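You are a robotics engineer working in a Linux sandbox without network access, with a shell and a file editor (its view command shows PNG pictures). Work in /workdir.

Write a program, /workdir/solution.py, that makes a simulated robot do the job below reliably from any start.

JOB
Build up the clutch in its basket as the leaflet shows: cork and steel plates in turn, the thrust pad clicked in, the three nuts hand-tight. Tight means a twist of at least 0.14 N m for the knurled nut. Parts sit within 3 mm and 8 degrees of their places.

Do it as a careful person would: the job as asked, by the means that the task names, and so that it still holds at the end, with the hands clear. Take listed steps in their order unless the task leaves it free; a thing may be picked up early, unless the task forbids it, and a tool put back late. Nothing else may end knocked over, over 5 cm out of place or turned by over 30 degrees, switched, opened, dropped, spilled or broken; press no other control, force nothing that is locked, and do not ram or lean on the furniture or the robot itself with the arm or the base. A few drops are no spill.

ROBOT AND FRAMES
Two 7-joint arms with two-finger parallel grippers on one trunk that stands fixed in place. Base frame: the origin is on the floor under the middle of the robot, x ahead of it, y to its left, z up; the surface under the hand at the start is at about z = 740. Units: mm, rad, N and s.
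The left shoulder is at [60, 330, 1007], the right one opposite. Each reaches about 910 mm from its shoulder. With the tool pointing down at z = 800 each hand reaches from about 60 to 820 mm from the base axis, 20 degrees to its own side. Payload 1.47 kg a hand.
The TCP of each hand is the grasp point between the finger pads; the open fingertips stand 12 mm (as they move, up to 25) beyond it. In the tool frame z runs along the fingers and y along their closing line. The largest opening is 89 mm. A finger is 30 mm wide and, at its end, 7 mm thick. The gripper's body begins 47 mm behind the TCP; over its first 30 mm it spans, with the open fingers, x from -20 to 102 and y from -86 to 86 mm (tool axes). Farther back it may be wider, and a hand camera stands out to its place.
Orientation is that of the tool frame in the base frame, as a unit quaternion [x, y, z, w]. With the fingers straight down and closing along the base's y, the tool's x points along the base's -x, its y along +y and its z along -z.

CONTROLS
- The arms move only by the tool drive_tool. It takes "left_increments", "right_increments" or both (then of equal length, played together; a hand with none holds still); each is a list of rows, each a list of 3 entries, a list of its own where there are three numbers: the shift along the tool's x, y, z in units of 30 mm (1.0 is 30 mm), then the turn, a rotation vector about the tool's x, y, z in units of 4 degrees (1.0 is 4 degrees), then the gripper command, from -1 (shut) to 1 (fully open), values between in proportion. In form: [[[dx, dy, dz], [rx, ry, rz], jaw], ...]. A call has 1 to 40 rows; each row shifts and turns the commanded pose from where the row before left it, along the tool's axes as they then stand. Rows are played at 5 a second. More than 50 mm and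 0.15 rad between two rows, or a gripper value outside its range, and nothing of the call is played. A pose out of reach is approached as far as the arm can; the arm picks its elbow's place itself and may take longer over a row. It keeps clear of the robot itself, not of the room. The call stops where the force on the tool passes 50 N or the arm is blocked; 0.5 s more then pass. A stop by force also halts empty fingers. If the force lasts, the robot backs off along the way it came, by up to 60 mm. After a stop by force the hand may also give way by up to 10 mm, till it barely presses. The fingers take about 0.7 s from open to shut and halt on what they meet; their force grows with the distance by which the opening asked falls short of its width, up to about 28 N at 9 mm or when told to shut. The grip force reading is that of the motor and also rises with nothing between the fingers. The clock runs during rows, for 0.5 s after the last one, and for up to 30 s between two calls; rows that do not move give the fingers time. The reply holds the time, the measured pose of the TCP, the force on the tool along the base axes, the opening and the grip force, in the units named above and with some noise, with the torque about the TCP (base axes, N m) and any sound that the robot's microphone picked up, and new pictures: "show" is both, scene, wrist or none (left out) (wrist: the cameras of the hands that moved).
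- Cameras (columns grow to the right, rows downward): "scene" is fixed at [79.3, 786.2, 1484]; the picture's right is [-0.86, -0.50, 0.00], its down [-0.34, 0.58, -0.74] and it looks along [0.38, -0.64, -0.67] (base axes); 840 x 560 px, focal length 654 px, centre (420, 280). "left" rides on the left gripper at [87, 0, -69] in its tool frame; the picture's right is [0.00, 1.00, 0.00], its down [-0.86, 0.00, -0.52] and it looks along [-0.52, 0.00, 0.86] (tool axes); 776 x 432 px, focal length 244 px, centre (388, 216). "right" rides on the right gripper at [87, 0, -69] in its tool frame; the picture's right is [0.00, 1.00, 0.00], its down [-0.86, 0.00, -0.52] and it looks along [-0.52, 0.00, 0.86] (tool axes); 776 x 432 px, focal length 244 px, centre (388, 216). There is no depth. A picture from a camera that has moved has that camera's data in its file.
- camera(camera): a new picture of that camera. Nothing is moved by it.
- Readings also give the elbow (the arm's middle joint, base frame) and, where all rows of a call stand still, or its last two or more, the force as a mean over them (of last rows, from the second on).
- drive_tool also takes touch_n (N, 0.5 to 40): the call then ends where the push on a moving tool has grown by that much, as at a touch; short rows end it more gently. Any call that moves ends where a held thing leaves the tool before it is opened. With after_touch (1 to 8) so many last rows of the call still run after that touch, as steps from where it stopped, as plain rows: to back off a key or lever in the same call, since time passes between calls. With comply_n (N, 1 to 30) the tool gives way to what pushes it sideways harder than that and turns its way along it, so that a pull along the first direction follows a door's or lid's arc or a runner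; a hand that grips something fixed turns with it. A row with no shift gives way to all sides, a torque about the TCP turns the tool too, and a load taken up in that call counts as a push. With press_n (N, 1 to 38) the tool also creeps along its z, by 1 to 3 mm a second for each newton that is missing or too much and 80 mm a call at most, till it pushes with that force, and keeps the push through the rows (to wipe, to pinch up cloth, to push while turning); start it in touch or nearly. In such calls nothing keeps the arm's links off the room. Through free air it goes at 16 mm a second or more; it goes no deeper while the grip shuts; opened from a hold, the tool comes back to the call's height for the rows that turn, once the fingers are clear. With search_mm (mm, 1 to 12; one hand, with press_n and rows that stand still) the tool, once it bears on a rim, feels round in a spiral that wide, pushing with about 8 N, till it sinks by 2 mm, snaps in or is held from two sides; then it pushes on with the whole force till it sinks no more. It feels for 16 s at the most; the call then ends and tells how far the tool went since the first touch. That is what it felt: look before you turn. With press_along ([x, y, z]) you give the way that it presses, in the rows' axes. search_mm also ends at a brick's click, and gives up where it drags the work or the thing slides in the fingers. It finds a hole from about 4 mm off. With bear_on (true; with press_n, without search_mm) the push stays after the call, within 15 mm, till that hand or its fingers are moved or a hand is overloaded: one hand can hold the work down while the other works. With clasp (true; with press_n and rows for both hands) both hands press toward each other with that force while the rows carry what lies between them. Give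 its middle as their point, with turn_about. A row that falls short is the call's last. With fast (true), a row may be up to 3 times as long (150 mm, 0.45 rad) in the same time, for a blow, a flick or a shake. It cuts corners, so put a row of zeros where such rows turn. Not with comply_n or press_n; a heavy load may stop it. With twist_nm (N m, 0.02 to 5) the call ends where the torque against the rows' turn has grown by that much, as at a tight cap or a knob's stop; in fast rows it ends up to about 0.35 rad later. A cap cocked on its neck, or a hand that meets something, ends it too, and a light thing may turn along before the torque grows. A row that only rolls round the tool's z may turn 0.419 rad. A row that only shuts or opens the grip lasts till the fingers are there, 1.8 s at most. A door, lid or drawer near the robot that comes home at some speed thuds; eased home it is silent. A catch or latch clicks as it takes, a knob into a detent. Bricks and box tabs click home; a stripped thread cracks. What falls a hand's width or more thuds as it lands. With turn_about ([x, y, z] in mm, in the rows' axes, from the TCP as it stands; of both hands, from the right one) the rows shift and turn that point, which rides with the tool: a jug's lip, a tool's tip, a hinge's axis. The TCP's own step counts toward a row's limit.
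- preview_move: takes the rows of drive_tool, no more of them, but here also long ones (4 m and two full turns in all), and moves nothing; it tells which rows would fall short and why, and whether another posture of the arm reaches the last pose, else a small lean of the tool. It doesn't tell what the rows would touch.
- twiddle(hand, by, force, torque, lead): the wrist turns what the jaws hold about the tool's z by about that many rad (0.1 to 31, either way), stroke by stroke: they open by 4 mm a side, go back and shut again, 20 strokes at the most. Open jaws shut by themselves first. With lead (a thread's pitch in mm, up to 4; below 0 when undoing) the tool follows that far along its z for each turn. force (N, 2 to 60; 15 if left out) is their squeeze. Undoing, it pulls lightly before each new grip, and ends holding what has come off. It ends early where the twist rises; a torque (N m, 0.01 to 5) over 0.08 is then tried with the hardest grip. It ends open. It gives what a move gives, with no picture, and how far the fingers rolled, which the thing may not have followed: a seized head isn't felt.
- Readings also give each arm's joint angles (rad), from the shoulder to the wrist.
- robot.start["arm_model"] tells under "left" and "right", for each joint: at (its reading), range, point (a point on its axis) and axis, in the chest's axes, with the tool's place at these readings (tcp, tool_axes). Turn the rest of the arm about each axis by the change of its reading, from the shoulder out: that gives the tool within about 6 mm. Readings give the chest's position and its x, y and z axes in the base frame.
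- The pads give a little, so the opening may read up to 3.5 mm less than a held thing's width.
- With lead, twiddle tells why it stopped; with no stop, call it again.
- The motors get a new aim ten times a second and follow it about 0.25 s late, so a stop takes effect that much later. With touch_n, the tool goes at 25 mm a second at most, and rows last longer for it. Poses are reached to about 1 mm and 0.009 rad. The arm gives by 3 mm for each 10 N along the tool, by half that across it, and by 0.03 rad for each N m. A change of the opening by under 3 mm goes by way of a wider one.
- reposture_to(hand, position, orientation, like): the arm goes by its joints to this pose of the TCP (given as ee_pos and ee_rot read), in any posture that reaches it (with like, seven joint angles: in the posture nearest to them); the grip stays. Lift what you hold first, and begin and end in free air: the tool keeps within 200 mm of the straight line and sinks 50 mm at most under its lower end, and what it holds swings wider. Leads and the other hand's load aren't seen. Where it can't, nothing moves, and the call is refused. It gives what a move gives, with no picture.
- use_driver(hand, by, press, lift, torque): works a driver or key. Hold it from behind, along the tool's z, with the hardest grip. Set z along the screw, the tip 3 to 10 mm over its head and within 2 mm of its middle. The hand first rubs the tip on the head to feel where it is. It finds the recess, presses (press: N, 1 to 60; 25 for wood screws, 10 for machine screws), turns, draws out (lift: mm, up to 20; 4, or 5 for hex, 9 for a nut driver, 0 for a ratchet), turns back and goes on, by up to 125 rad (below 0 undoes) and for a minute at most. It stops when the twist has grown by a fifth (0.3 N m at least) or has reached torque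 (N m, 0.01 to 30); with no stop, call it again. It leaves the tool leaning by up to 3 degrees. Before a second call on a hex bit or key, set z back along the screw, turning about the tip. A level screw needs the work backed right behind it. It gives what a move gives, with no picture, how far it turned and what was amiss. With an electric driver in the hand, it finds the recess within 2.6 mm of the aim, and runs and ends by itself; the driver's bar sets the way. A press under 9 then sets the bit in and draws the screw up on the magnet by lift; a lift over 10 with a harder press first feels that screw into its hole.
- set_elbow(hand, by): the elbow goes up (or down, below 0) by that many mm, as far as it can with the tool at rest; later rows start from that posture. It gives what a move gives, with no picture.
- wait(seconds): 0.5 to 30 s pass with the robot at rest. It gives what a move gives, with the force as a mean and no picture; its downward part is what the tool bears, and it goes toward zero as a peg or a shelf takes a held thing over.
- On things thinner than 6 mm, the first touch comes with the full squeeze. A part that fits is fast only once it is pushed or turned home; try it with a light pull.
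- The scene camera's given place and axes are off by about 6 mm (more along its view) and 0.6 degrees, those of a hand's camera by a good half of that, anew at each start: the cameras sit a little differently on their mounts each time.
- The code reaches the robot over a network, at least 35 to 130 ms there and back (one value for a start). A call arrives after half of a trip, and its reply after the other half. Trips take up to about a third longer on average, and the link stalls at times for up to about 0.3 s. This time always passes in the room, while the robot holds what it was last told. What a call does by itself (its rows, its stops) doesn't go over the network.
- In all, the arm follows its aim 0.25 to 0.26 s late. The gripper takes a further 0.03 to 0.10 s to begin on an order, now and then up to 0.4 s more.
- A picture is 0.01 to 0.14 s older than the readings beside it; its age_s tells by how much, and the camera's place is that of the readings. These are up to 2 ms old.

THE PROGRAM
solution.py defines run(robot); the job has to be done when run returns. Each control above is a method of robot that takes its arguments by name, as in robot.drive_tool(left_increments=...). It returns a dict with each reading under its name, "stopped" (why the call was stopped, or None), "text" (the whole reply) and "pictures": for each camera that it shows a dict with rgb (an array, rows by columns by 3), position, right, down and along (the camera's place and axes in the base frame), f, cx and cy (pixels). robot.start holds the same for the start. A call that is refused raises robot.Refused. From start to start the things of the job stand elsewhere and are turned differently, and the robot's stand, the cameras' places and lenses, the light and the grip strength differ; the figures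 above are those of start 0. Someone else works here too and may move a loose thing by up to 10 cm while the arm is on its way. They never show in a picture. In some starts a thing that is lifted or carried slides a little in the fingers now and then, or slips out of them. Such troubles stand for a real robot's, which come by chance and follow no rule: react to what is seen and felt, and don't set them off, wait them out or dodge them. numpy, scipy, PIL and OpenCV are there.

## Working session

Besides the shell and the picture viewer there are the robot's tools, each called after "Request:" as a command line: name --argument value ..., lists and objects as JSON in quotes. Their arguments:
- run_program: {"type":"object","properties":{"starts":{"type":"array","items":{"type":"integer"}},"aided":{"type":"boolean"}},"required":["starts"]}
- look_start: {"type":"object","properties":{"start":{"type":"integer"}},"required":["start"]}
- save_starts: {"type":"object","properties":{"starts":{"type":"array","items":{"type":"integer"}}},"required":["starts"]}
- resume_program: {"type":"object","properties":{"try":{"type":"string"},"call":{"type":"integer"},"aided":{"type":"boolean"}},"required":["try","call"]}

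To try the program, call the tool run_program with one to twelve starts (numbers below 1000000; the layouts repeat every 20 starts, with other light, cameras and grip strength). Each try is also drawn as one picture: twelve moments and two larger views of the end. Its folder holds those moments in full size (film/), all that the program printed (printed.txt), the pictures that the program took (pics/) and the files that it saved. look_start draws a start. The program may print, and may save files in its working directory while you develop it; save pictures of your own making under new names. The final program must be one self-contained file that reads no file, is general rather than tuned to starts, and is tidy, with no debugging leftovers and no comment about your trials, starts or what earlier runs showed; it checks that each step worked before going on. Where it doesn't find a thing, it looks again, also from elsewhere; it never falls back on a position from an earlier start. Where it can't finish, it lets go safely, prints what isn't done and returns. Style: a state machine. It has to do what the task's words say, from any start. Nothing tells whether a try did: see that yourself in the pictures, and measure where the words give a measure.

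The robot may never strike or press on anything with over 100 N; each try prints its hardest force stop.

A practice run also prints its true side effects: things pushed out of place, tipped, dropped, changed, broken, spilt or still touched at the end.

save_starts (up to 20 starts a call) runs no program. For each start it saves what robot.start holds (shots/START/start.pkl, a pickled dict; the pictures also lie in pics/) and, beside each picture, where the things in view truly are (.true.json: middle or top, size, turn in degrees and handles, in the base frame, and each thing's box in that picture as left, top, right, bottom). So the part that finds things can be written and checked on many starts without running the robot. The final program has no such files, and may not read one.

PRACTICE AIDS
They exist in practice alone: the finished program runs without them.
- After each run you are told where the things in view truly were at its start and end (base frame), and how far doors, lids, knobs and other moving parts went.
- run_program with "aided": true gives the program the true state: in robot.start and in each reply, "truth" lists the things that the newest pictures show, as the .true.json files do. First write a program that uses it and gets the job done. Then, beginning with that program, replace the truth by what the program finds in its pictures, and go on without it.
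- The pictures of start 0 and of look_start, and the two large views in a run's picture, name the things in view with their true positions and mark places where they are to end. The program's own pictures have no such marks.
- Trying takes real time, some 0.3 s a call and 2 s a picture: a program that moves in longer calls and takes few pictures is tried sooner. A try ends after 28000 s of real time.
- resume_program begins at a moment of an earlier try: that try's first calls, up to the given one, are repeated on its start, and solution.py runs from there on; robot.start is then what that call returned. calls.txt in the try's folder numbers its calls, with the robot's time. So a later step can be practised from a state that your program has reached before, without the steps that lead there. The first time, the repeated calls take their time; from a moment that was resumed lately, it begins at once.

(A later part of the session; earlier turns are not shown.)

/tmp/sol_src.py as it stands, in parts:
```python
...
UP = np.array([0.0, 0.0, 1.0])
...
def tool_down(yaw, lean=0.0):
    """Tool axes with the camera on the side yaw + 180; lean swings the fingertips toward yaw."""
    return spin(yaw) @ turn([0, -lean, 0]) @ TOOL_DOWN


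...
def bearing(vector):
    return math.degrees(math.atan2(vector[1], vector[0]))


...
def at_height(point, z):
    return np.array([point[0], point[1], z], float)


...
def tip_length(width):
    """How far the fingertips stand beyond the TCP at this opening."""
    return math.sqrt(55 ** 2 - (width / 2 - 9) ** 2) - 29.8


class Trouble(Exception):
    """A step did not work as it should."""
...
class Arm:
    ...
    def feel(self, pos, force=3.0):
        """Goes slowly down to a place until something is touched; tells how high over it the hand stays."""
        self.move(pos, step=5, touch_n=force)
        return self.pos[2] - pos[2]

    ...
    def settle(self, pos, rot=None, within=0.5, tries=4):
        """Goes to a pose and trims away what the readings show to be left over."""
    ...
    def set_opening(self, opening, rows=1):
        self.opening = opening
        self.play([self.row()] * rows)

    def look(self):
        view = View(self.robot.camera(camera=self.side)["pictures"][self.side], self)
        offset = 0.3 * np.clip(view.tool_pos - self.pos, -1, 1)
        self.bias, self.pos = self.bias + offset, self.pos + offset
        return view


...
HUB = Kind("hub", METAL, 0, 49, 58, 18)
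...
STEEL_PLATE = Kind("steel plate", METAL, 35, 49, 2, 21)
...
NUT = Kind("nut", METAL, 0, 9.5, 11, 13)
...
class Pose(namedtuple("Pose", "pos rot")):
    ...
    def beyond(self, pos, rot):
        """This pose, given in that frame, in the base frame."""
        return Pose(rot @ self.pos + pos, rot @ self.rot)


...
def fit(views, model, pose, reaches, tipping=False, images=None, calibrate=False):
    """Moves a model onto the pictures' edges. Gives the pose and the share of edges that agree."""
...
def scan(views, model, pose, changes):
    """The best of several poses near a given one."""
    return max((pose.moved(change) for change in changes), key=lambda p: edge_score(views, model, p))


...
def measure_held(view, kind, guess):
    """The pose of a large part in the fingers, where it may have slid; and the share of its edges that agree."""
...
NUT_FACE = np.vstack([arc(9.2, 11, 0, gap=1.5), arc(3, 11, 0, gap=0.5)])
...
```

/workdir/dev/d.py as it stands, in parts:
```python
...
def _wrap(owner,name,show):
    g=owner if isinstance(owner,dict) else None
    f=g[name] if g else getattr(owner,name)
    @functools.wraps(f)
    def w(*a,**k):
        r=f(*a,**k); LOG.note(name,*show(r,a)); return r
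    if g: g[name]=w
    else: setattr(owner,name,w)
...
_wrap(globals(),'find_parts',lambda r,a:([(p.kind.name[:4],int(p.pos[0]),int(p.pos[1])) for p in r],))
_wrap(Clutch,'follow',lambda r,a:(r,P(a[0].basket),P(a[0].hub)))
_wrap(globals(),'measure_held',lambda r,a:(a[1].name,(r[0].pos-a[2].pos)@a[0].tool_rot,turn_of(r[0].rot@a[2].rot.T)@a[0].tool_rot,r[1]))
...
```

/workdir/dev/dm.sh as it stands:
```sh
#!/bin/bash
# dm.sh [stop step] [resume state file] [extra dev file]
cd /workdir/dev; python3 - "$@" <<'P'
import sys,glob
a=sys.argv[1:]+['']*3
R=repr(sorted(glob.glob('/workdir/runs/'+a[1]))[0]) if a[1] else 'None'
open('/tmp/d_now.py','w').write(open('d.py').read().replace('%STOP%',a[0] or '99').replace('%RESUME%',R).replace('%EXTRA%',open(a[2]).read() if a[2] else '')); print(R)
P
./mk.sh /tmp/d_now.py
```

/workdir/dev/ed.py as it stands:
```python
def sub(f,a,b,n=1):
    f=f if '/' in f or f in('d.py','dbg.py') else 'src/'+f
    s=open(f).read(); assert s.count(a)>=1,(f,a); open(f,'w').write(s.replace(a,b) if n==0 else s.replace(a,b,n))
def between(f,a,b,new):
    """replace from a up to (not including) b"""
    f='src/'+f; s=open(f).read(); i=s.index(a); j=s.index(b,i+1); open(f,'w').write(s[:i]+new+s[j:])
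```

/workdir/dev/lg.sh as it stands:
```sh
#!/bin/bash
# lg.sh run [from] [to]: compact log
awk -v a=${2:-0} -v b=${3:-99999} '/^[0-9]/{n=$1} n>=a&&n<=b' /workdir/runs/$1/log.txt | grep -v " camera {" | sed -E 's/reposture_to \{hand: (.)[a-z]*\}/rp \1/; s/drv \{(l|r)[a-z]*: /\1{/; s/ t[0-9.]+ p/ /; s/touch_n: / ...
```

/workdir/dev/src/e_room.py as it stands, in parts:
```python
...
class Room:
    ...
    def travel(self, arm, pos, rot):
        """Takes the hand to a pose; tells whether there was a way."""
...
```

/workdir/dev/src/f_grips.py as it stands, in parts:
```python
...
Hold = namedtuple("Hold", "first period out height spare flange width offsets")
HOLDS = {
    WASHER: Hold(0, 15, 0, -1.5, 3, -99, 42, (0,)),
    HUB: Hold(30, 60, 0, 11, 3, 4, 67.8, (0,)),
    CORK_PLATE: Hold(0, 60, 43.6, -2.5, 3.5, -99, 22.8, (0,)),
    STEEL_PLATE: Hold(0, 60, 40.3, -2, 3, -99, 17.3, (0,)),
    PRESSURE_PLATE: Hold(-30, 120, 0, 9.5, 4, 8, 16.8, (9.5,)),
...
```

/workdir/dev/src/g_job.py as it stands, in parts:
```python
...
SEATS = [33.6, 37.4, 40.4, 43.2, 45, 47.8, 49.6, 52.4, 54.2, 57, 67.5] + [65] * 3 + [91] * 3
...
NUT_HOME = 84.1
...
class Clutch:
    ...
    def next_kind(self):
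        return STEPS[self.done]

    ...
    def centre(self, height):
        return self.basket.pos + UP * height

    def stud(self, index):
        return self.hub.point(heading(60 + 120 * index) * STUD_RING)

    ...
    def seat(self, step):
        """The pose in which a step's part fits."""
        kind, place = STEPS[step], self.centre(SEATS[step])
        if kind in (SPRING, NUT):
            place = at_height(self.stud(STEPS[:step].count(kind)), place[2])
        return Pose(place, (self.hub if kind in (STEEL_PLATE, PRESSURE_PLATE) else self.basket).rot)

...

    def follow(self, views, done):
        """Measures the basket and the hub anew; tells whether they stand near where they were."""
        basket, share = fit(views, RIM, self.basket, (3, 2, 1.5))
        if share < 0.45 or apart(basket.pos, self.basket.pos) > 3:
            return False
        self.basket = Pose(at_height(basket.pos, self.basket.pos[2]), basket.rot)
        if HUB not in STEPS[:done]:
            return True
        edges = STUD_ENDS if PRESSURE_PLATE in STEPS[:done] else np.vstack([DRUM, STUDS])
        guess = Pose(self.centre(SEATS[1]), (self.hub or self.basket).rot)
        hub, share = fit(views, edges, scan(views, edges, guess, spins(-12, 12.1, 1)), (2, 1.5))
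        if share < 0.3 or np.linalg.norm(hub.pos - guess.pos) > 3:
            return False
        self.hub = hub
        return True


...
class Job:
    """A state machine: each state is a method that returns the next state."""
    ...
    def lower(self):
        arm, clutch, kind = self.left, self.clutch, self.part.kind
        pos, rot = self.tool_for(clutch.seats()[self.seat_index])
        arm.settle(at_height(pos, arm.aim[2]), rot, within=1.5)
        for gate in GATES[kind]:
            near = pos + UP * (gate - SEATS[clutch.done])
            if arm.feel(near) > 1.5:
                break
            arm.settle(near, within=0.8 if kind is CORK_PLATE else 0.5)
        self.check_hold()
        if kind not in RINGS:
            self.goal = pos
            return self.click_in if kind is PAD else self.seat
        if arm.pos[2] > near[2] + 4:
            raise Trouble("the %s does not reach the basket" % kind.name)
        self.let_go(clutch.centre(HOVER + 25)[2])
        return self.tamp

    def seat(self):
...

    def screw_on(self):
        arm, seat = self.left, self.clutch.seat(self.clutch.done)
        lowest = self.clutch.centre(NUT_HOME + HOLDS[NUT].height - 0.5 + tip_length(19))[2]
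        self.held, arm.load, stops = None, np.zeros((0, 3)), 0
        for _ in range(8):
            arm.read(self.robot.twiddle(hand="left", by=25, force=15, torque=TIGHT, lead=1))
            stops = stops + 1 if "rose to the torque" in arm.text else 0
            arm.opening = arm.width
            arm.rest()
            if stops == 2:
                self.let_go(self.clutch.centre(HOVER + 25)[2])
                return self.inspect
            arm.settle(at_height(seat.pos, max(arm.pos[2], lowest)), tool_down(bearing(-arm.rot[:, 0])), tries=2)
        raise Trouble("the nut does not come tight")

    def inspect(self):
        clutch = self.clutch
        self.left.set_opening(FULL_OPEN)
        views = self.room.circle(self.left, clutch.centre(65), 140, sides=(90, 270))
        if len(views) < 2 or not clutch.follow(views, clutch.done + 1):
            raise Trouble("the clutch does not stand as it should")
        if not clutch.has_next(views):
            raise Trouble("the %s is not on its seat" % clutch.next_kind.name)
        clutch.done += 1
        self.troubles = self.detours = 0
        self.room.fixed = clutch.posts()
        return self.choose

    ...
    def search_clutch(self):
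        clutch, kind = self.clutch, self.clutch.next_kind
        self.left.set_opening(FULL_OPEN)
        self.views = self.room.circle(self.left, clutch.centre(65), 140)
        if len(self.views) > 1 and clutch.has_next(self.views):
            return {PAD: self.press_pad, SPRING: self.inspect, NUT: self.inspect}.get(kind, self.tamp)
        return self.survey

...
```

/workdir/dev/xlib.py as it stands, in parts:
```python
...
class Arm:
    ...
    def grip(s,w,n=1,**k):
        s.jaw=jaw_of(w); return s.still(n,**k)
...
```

Request:
run_program --starts '[22,5]' --aided true

```text
start 22: the program ran to its end; ended at 592 s after 354 calls; force stops 0; side effects: none; picture: runs/020_start22/film.png
truly, at the start (base frame, mm): clutch basket middle [550.0, 170.0, 784.0], turned -90.0 degrees; thrust washer middle [608.0, 270.0, 762.0], turned -90.0 degrees; clutch hub middle [355.0, 159.0, 781.0], turned 13.0 degrees; cork plate middle [415.0, 360.0, 761.0], turned -60.0 degrees; steel plate middle [415.0, -20.0, 761.0], turned -78.0 degrees; cork plate middle [565.0, 360.0, 761.0], turned -63.0 degrees; steel plate middle [565.0, -20.0, 761.0], turned -107.0 degrees; cork plate middle [415.0, 500.0, 761.0], turned -57.0 degrees; steel plate middle [565.0, -160.0, 761.0], turned -40.0 degrees; cork plate middle [565.0, 500.0, 761.0], turned -61.0 degrees; pressure plate middle [415.0, -202.0, 764.0], turned 0.0 degrees; clutch spring middle [309.0, 5.0, 750.0], turned 136.0 degrees; clutch spring middle [439.0, 132.0, 762.0], turned -32.0 degrees; clutch spring middle [310.0, 46.0, 747.0], turned -89.0 degrees; thrust pad middle [656.0, 248.0, 747.0], turned 60.0 degrees; knurled nut middle [312.0, -129.0, 745.0], turned 44.0 degrees
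truly, at the end (base frame, mm): clutch basket middle [551.0, 170.0, 784.0], turned -90.0 degrees; thrust washer middle [609.0, 269.0, 762.0], turned 90.0 degrees; clutch hub middle [355.0, 159.0, 781.0], turned 13.0 degrees; cork plate middle [415.0, 360.0, 761.0], turned -60.0 degrees; steel plate middle [415.0, -20.0, 761.0], turned -78.0 degrees; cork plate middle [565.0, 360.0, 761.0], turned -63.0 degrees; steel plate middle [565.0, -20.0, 761.0], turned -107.0 degrees; cork plate middle [415.0, 500.0, 761.0], turned -57.0 degrees; steel plate middle [565.0, -160.0, 761.0], turned -40.0 degrees; cork plate middle [565.0, 500.0, 761.0], turned -61.0 degrees; pressure plate middle [416.0, -202.0, 764.0], turned 0.0 degrees; clutch spring middle [309.0, 5.0, 750.0], turned 136.0 degrees; clutch spring middle [439.0, 132.0, 762.0], turned -32.0 degrees; clutch spring middle [310.0, 46.0, 747.0], turned -89.0 degrees; thrust pad middle [656.0, 248.0, 747.0], turned 60.0 degrees; knurled nut middle [312.0, -129.0, 745.0], turned 44.0 degrees
Trouble: the thrust washer stays 3 mm over its seat
Trouble: the thrust washer stays 3 mm over its seat
Trouble: the thrust washer stays 4 mm over its seat
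Trouble: the thrust washer stays 4 mm over its seat
Trouble: the thrust washer stays 2 mm over its seat
Trouble: the thrust washer stays 3 mm over its seat
Trouble: the thrust washer stays 4 mm over its seat
Trouble: the thrust washer stays 3 mm over its seat
Trouble: the thrust washer stays 2 mm over its seat
Not fitted: thrust washer, hub, cork plate, steel plate, cork plate, steel plate, cork plate, steel plate, cork plate, pressure plate, thrust pad, spring, spring, spring, nut, nut, nut

start 5: the program ran to its end; ended at 588 s after 472 calls; force stops 0; side effects: none; picture: runs/020_start5/film.png
truly, at the start (base frame, mm): clutch basket middle [550.0, 70.0, 784.0], turned -90.0 degrees; thrust washer middle [608.0, 170.0, 762.0], turned -90.0 degrees; clutch hub middle [398.0, 70.0, 781.0], turned -70.0 degrees; cork plate middle [415.0, 260.0, 761.0], turned -60.0 degrees; steel plate middle [415.0, -120.0, 761.0], turned -78.0 degrees; cork plate middle [565.0, 260.0, 761.0], turned -63.0 degrees; steel plate middle [565.0, -120.0, 761.0], turned -107.0 degrees; cork plate middle [415.0, 400.0, 761.0], turned -57.0 degrees; steel plate middle [565.0, -260.0, 761.0], turned -40.0 degrees; cork plate middle [565.0, 400.0, 761.0], turned -61.0 degrees; pressure plate middle [415.0, -260.0, 769.0], turned -75.0 degrees; clutch spring middle [305.0, 187.0, 750.0], turned 117.0 degrees; clutch spring middle [576.0, -27.0, 762.0], turned 156.0 degrees; clutch spring middle [307.0, 304.0, 750.0], turned -134.0 degrees; thrust pad middle [641.0, 17.0, 759.0], turned -83.0 degrees; knurled nut middle [393.0, -37.0, 757.0], turned 72.0 degrees
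truly, at the end (base frame, mm): clutch basket middle [550.0, 70.0, 784.0], turned -90.0 degrees; clutch hub middle [550.0, 70.0, 819.0], turned -89.0 degrees; cork plate middle [550.0, 70.0, 794.0], turned 151.0 degrees; steel plate middle [550.0, 70.0, 797.0], turned 151.0 degrees; cork plate middle [565.0, 260.0, 761.0], turned -63.0 degrees; steel plate middle [565.0, -120.0, 761.0], turned -107.0 degrees; cork plate middle [428.0, 58.0, 753.0], turned -72.0 degrees; steel plate middle [565.0, -260.0, 761.0], turned -40.0 degrees; cork plate middle [565.0, 400.0, 761.0], turned -61.0 degrees; pressure plate middle [415.0, -260.0, 769.0], turned -75.0 degrees; clutch spring middle [305.0, 187.0, 750.0], turned 117.0 degrees; clutch spring middle [576.0, -27.0, 762.0], turned 156.0 degrees; clutch spring middle [307.0, 304.0, 750.0], turned -134.0 degrees; thrust pad middle [641.0, 17.0, 759.0], turned -84.0 degrees; knurled nut middle [393.0, -37.0, 757.0], turned 71.0 degrees; knurled nut middle [320.0, -72.0, 745.0], turned 102.0 degrees
Trouble: the cork plate did not stay in the fingers
Trouble: there is no place to put the steel plate down
Trouble: there is no place to put the steel plate down
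Trouble: there is no place to put the steel plate down
Trouble: there is no place to put the steel plate down
Trouble: there is no place to put the steel plate down
Not fitted: cork plate, steel plate, cork plate, steel plate, cork plate, pressure plate, thrust pad, spring, spring, spring, nut, nut, nut
```

```bash
cd /workdir/dev; W=200 ./lg.sh 020_start22 | grep -E "^#|TOUCH|\|" | head -70
```

```text
# == overview step 0 
# == survey step 0 
# find_parts [('stee', 563, -17), ('stee', 412, -18), ('stee', 562, -160), ('pres', 411, -203), ('thru', 612, 272), ('hub', 359, 160), ('bask', 551, 156), ('cork', 568, 501), ('cork', 568, 360), ('cor
# == calibrate step 0 
# calibrate True [-0.12,2.49,0.25,0.06,0.03,-0.17]
# calibrate True [0.83,-3.36,-1.21,-0.03,-0.37,0.26]
# == find_basket step 0 
# measure_large basket [550.8, 169.9, 752.4] yaw 29.9 tilt 0.0 0.71
# == choose step 0 
# == examine step 0 
# measure_large thrust washer [608.6, 269.9, 759.4] yaw -31.5 tilt 0.0 0.96
# == approach step 0 
# == grasp step 0 cost 2.3 ready True grounded False
# grasp-pic
# == carry step 0 
# == sight_in step 0 
# measure_held thrust washer [-0.09,-0.2,-1.11] [0.23,0.75,-0.33] 1.0
# == lower step 0 
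# == seat step 0 
109 l{4,T4} [550.6,170.5,810.5] [164.7,-0.7,0.2] f[-1.0,0.3,0.5] w40.5 | stopped in row 4 (left hand): TOUCH
110 l{2,T6} [550.6,170.5,810.4] [164.7,-0.5,-0.1] f[-1.3,0.5,0.6] w40.5 | stopped in row 2 (left hand): TOUCH
111 l{2,press_n: 10,,search_mm: 3} [550.8,170.4,810.4] [164.4,-0.6,0.0] f[-0.9,-0.4,0.3] w40.5 | the left tool went since the first touch: [0.1, 0.0, 0.1] | stopped in row 2 (left hand): it sank and b
# !! Trouble: the thrust washer stays 3 mm over its seat
# == recover step 0 
# == carry step 0 
# == sight_in step 0 
# measure_held thrust washer [-0.25,0.02,0.25] [-0.03,-0.18,0.07] 0.99
# == lower step 0 
# == seat step 0 
124 l{4,T4} [550.2,169.8,810.2] [164.7,-0.3,0.0] f[-1.1,-0.2,0.7] w40.5 | stopped in row 4 (left hand): TOUCH
125 l{2,T6} [550.4,169.8,810.3] [164.7,-0.3,0.0] f[-0.4,-0.2,0.4] w40.5 | stopped in row 2 (left hand): TOUCH
126 l{2,press_n: 10,,search_mm: 3} [549.4,170.0,810.2] [164.0,0.0,0.0] f[-1.1,0.1,0.5] w40.5 | the left tool went since the first touch: [-1.2, 0.2, 0.0] | stopped in row 2 (left hand): it sank and be
# !! Trouble: the thrust washer stays 3 mm over its seat
# == recover step 0 
# == set_down step 0 
# == put step 0 
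134 l{7,T2} [608.8,270.0,781.4] [-75.3,-0.4,-0.1] f[0.3,0.1,-0.2] w40.5 | stopped in row 7 (left hand): TOUCH
# == examine step 0 
# measure_large thrust washer [609.8, 269.3, 759.4] yaw -0.4 tilt 0.0 0.97
# == approach step 0 
# == grasp step 0 cost 3.1 ready True grounded False
# grasp-pic
# == carry step 0 
# == sight_in step 0 
# measure_held thrust washer [-0.4,-0.15,-1.14] [-0.05,0.67,-0.69] 0.99
# == lower step 0 
# == seat step 0 
165 l{4,T4} [551.4,170.2,810.4] [164.0,-0.5,0.1] f[-0.4,-0.1,0.6] w40.9 | stopped in row 4 (left hand): TOUCH
166 l{2,T6} [551.6,170.2,810.4] [164.0,-0.5,0.1] f[-0.2,-0.3,-0.5] w40.9 | stopped in row 2 (left hand): TOUCH
167 l{2,press_n: 10,,search_mm: 3} [548.9,169.2,810.3] [164.1,0.5,-0.1] f[0.9,0.7,0.0] w40.9 | the left tool went since the first touch: [-2.5, -1.0, 0.1] | stopped in row 2 (left hand): it sank and b
# !! Trouble: the thrust washer stays 4 mm over its seat
# == recover step 0 
# == carry step 0 
# == sight_in step 0 
# measure_held thrust washer [-0.29,0.03,0.23] [0.07,-0.19,0.04] 0.97
# == lower step 0 
# == seat step 0 
182 l{4,T4} [550.8,169.8,810.4] [164.1,-0.4,-0.2] f[-0.6,0.5,0.9] w40.9 | stopped in row 4 (left hand): TOUCH
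183 l{2,T6} [550.9,169.8,810.4] [164.1,-0.4,-0.2] f[-0.7,-0.3,1.6] w40.9 | stopped in row 2 (left hand): TOUCH
184 l{2,press_n: 10,,search_mm: 3} [549.4,168.8,810.1] [164.6,0.3,0.0] f[-1.0,-0.3,0.5] w40.9 | the left tool went since the first touch: [-1.9, -0.7, 0.1] | stopped in row 2 (left hand): it sank and 
# !! Trouble: the thrust washer stays 4 mm over its seat
# == recover step 0 
# == set_down step 0 
# == put step 0 
192 l{7,T2} [609.5,269.2,780.4] [104.3,-0.6,0.0] f[0.5,0.9,0.8] w40.9 | stopped in row 7 (left hand): TOUCH
# == examine step 0 
# measure_large thrust washer [610.2, 269.3, 759.8] yaw 16.8 tilt 0.0 0.92
# == approach step 0 
# == grasp step 0 cost 2.4 ready True grounded False
# grasp-pic
```

```bash
cd /workdir/dev; W=190 ./lg.sh 020_start5 | grep -E "^#|TOUCH|\|" | sed -n 9,400p | grep -vE "== (approach|examine|choose|put|carry|sight_in|lower)|grasp-pic" | cut -c1-170
```

```text
# measure_large thrust washer [607.9, 169.7, 760.8] yaw -37.9 tilt 0.0 0.74
# == grasp step 0 cost 1.0 ready True grounded False
# measure_held thrust washer [0.1,0.13,0.86] [0.55,-0.4,0.58] 0.95
# == set_down step 0 
105 l{7,T2} [450.0,560.3,764.1] [-89.8,0.0,0.0] f[-0.5,0.9,-0.2] w41.3 | stopped in row 7 (left hand): TOUCH
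# measure_large thrust washer [449.6, 559.8, 740.6] yaw 30.4 tilt 0.0 1.0
# == grasp step 0 cost 7.3 ready True grounded True
123 l{1,T2} [449.5,559.8,762.1] [-89.8,0.0,0.0] f[0.7,0.9,0.4] w55.0 | stopped in row 1 (left hand): TOUCH
# measure_held thrust washer [-1.01,0.19,1.19] [-0.64,-1.14,0.31] 0.95
# == set_down step 0 
132 l{7,T2} [449.8,560.4,764.2] [90.2,0.1,-0.1] f[-0.2,-0.1,0.5] w41.6 | stopped in row 7 (left hand): TOUCH
# measure_large thrust washer [449.5, 559.5, 740.9] yaw 43.0 tilt 0.0 1.0
# == grasp step 0 cost 6.6 ready True grounded True
150 l{1,T2} [450.0,559.6,762.0] [88.1,0.1,0.1] f[0.3,0.9,1.4] w54.8 | stopped in row 1 (left hand): TOUCH
# measure_held thrust washer [-1.25,0.2,1.68] [0.19,-0.86,0.18] 0.94
# == set_down step 0 
159 l{7,T2} [449.6,560.0,764.1] [-90.1,-0.1,0.1] f[0.7,-0.2,1.0] w41.8 | stopped in row 7 (left hand): TOUCH
# measure_large thrust washer [449.2, 559.5, 740.4] yaw 6.3 tilt 0.0 0.99
# == grasp step 0 cost 8.9 ready True grounded True
180 l{1,T2} [450.2,559.9,762.2] [96.3,0.2,0.0] f[0.7,0.4,-0.5] w54.5 | stopped in row 1 (left hand): TOUCH
# measure_held thrust washer [-0.79,0.18,0.62] [0.55,-0.6,0.28] 0.98
# measure_held thrust washer [-0.37,0.23,0.29] [0.32,0.26,-0.09] 0.98
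# == seat step 0 
195 l{4,T4} [549.5,70.2,810.4] [150.2,-0.2,0.3] f[0.2,0.2,-0.2] w40.8 | stopped in row 4 (left hand): TOUCH
# == inspect step 0 
# follow True [549.7, 69.8, 752.5] yaw 30.2 tilt 0.0 None
# measure_large hub [397.6, 69.5, 751.8] yaw 50.2 tilt 0.0 0.75
# == grasp step 1 cost 0.0 ready True grounded False
# measure_held hub [0.25,0.27,-0.54] [-0.35,-0.09,-0.05] 0.62
# == seat step 1 
235 l{5,T4} [549.9,70.3,820.1] [150.3,0.1,-0.4] f[-0.3,-0.9,0.1] w68.2 | stopped in row 5 (left hand): TOUCH
# == inspect step 1 
# follow True [549.5, 69.6, 752.5] yaw 30.2 tilt 0.0 [549.8, 69.7, 789.5] yaw 29.8 tilt 0.2
# measure_large cork plate [414.5, 399.4, 760.0] yaw 3.2 tilt 0.0 0.78
# == grasp step 2 cost 0.4 ready True grounded False
# measure_held cork plate [0.61,0.12,-0.52] [-0.51,-0.25,0.8] 0.77
# == set_down step 2 
264 l{7,T2} [353.9,69.5,777.1] [-89.6,0.0,-0.2] f[-0.2,1.3,1.6] w22.7 | stopped in row 7 (left hand): TOUCH
# measure_large cork plate [398.7, 69.3, 752.1] yaw -0.1 tilt 0.0 0.74
# == grasp step 2 cost 11.8 ready True grounded True
282 l{1,T2} [355.2,69.4,776.5] [-90.2,0.1,0.1] f[1.2,0.1,0.3] w35.9 | stopped in row 1 (left hand): TOUCH
# measure_held cork plate [0.43,0.02,-0.55] [-0.36,-0.11,0.8] 0.79
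# == set_down step 2 
289 l{7,T2} [354.0,69.3,777.2] [-90.1,0.2,0.0] f[-1.5,1.0,1.4] w23.1 | stopped in row 7 (left hand): TOUCH
# measure_large cork plate [397.9, 68.5, 752.1] yaw 59.2 tilt 0.0 0.7
# == grasp step 2 cost 11.7 ready True grounded True
307 l{1,T2} [354.6,69.9,776.6] [-90.8,0.1,0.1] f[-0.3,-0.1,-0.3] w35.4 | stopped in row 1 (left hand): TOUCH
# measure_held cork plate [1.16,0.08,-0.2] [-0.17,-0.17,-0.13] 0.81
# == set_down step 2 
314 l{7,T2} [354.6,69.8,777.4] [-90.3,0.1,0.1] f[-0.3,1.0,1.2] w22.5 | stopped in row 7 (left hand): TOUCH
# measure_large cork plate [400.2, 69.1, 752.4] yaw 0.2 tilt 0.0 0.84
# == grasp step 2 cost 10.8 ready True grounded True
335 l{1,T2} [357.2,69.9,776.7] [-89.6,0.2,0.1] f[-0.3,0.8,0.6] w36.0 | stopped in row 1 (left hand): TOUCH
338 l{3} [357.3,69.3,784.7] [-89.6,0.2,0.1] f[0.0,-0.6,-0.4] w0.1 | stopped in row 3 (left hand): the held thing left the tool; the commanded pose is now the measured one
339 l{2,T3.0} [357.1,69.5,779.3] [-89.6,0.2,0.1] f[-0.6,0.2,1.1] w0.1 | stopped in row 2 (left hand): TOUCH
# !! Trouble: the cork plate did not stay in the fingers
# == recover step 2 
# == survey step 2 
# find_parts [('stee', 562, -119), ('stee', 564, -261), ('stee', 414, -120), ('pres', 412, -258), ('cork', 564, 398), ('cork', 565, 258), ('cork', 414, 259), ('cork', 424
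# measure_large cork plate [414.6, 259.5, 760.2] yaw 0.1 tilt 0.0 0.79
# == grasp step 2 cost 0.0 ready True grounded False
# measure_held cork plate [0.64,0.16,-0.28] [-0.73,-0.17,0.59] 0.84
# measure_held cork plate [0.71,0.09,-0.79] [-0.67,-0.21,-0.34] 0.77
# == tamp step 2 
# == inspect step 2 
# follow True [549.6, 69.6, 752.5] yaw 30.2 tilt 0.0 [550.0, 69.8, 789.6] yaw 29.9 tilt 0.2
# measure_large steel plate [414.5, -120.4, 760.0] yaw 42.1 tilt 0.0 0.97
# == grasp step 3 cost 2.5 ready True grounded False
# measure_held steel plate [0.11,0.12,0.12] [-0.07,0.0,-0.21] 0.97
# == set_down step 3 
# !! Trouble: there is no place to put the steel plate down
# == recover step 3 
# measure_held steel plate [0.18,0.11,0.06] [-0.07,-0.1,-0.26] 0.87
# == set_down step 3 
# !! Trouble: there is no place to put the steel plate down
# == recover step 3 
# == set_down step 3 
# !! Trouble: there is no place to put the steel plate down
# == recover step 3 
# measure_held steel plate [0.18,0.12,0.1] [-0.03,-0.11,-0.24] 0.91
# == set_down step 3 
# !! Trouble: there is no place to put the steel plate down
# == recover step 3 
# == set_down step 3 
# !! Trouble: there is no place to put the steel plate down
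# == recover step 3 
# measure_held steel plate [0.22,0.11,0.08] [-0.02,-0.06,-0.27] 0.89
# measure_held steel plate [0.3,0.01,-0.27] [0.16,0.12,0.0] 0.92
# == tamp step 3 
464 l{16,T4} [550.6,68.5,820.4] [120.1,0.0,0.2] f[0.2,0.1,-0.2] w71.8 | stopped in row 16 (left hand): TOUCH
# == inspect step 3 
# follow True [549.5, 69.6, 752.5] yaw 30.1 tilt 0.0 [549.7, 69.6, 789.7] yaw 30.5 tilt 0.2
# !! Not fitted: cork plate, steel plate, cork plate, steel plate, cork plate, pressure plate, thrust pad, spring, spring, spring, nut, nut, nut
```

```bash
cd /workdir/dev; python3 - <<'E'
from ed import *
sub('f_grips.py','WASHER: Hold(0, 15, 0, -1.5, 3,','WASHER: Hold(0, 15, 0, -1, 2.5,')
sub('g_job.py','''            self.goal = pos
            return self.click_in''','''            self.goal = at_height(pos, max(pos[2], clutch.centre(SEATS[0] + tip_length(self.grip.width))[2]))
            return self.click_in''')
sub('g_job.py','''    def follow(self, views, done):''','''    def nut_height(self, views):
        """How high over the board the next nut sits on its stud."""
        nut = scan(views, NUT_FACE, self.seat(self.done), [(0, 0, z) for z in np.arange(-9, 5, 0.5)])
        return fit(views, NUT_FACE, nut, (2, 1.5))[0].pos[2] - self.basket.pos[2]

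    def follow(self, views, done):''')
sub('g_job.py','''    def screw_on(self):''','''    def reach_nut(self):
        """Brings the open fingers round a nut that sits loose on its stud."""
        arm, clutch = self.left, self.clutch
        height = clutch.nut_height(self.views) + HOLDS[NUT].height + tip_length(HOLDS[NUT].width)
        goal = at_height(clutch.seat(clutch.done).pos, clutch.centre(height)[2])
        arm.set_opening(HOLDS[NUT].width + 9)
        if not self.room.travel(arm, goal + UP * 25, tool_down(bearing(goal - clutch.basket.pos))):
            raise Trouble("the nut cannot be reached")
        arm.settle(goal + UP * 12)
        if arm.feel(goal) > 2:
            raise Trouble("the fingers do not get round the nut")
        return self.screw_on

    def screw_on(self):''')
sub('g_job.py','''            raise Trouble("the %s is not on its seat" % clutch.next_kind.name)
''','''            raise Trouble("the %s is not on its seat" % clutch.next_kind.name)
        if clutch.next_kind is NUT and clutch.nut_height(views) > NUT_HOME + 2:
            raise Trouble("the nut is not down on its spring")
''')
sub('g_job.py','NUT: self.inspect}','NUT: self.reach_nut}')
sub('d.py','_wrap(Clutch,\'follow\'','_wrap(Clutch,\'nut_height\',lambda r,a:(r,))\n_wrap(Clutch,\'follow\'')
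E
cat > xb.py <<'E'
if START==25:
    _carry=Job.carry; _fs=Job.free_spots; N={}
    def carry(self):
        k=self.part.kind
        if k is STEEL_PLATE:
            N[k]=N.get(k,0)+1
            v=self.left.look(); measure_held(v,k,self.held.beyond(v.tool_pos,v.tool_rot))
            if N[k]<=3: return self.set_down
        return _carry(self)
    def free_spots(self):
        if self.part.kind is STEEL_PLATE and N.get(STEEL_PLATE,9)<=3: return [s.pos for s in self.stands if s.kind is HUB]
        return _fs(self)
    Job.carry=carry; Job.free_spots=free_spots
E
./dm.sh 99 '' xb.py; python3 lint.py | grep -v "^unused [a-z]* in\|LOG"
```

```text
None
unused globals {'run', 'time'}
unused methods {'__init__', '__getattr__', 'persistent_id', 'persistent_load'}
undefined self. set()
long [1602, 1613, 1616, 1617, 1618, 1622, 1645, 1660, 1684, 1697]
```

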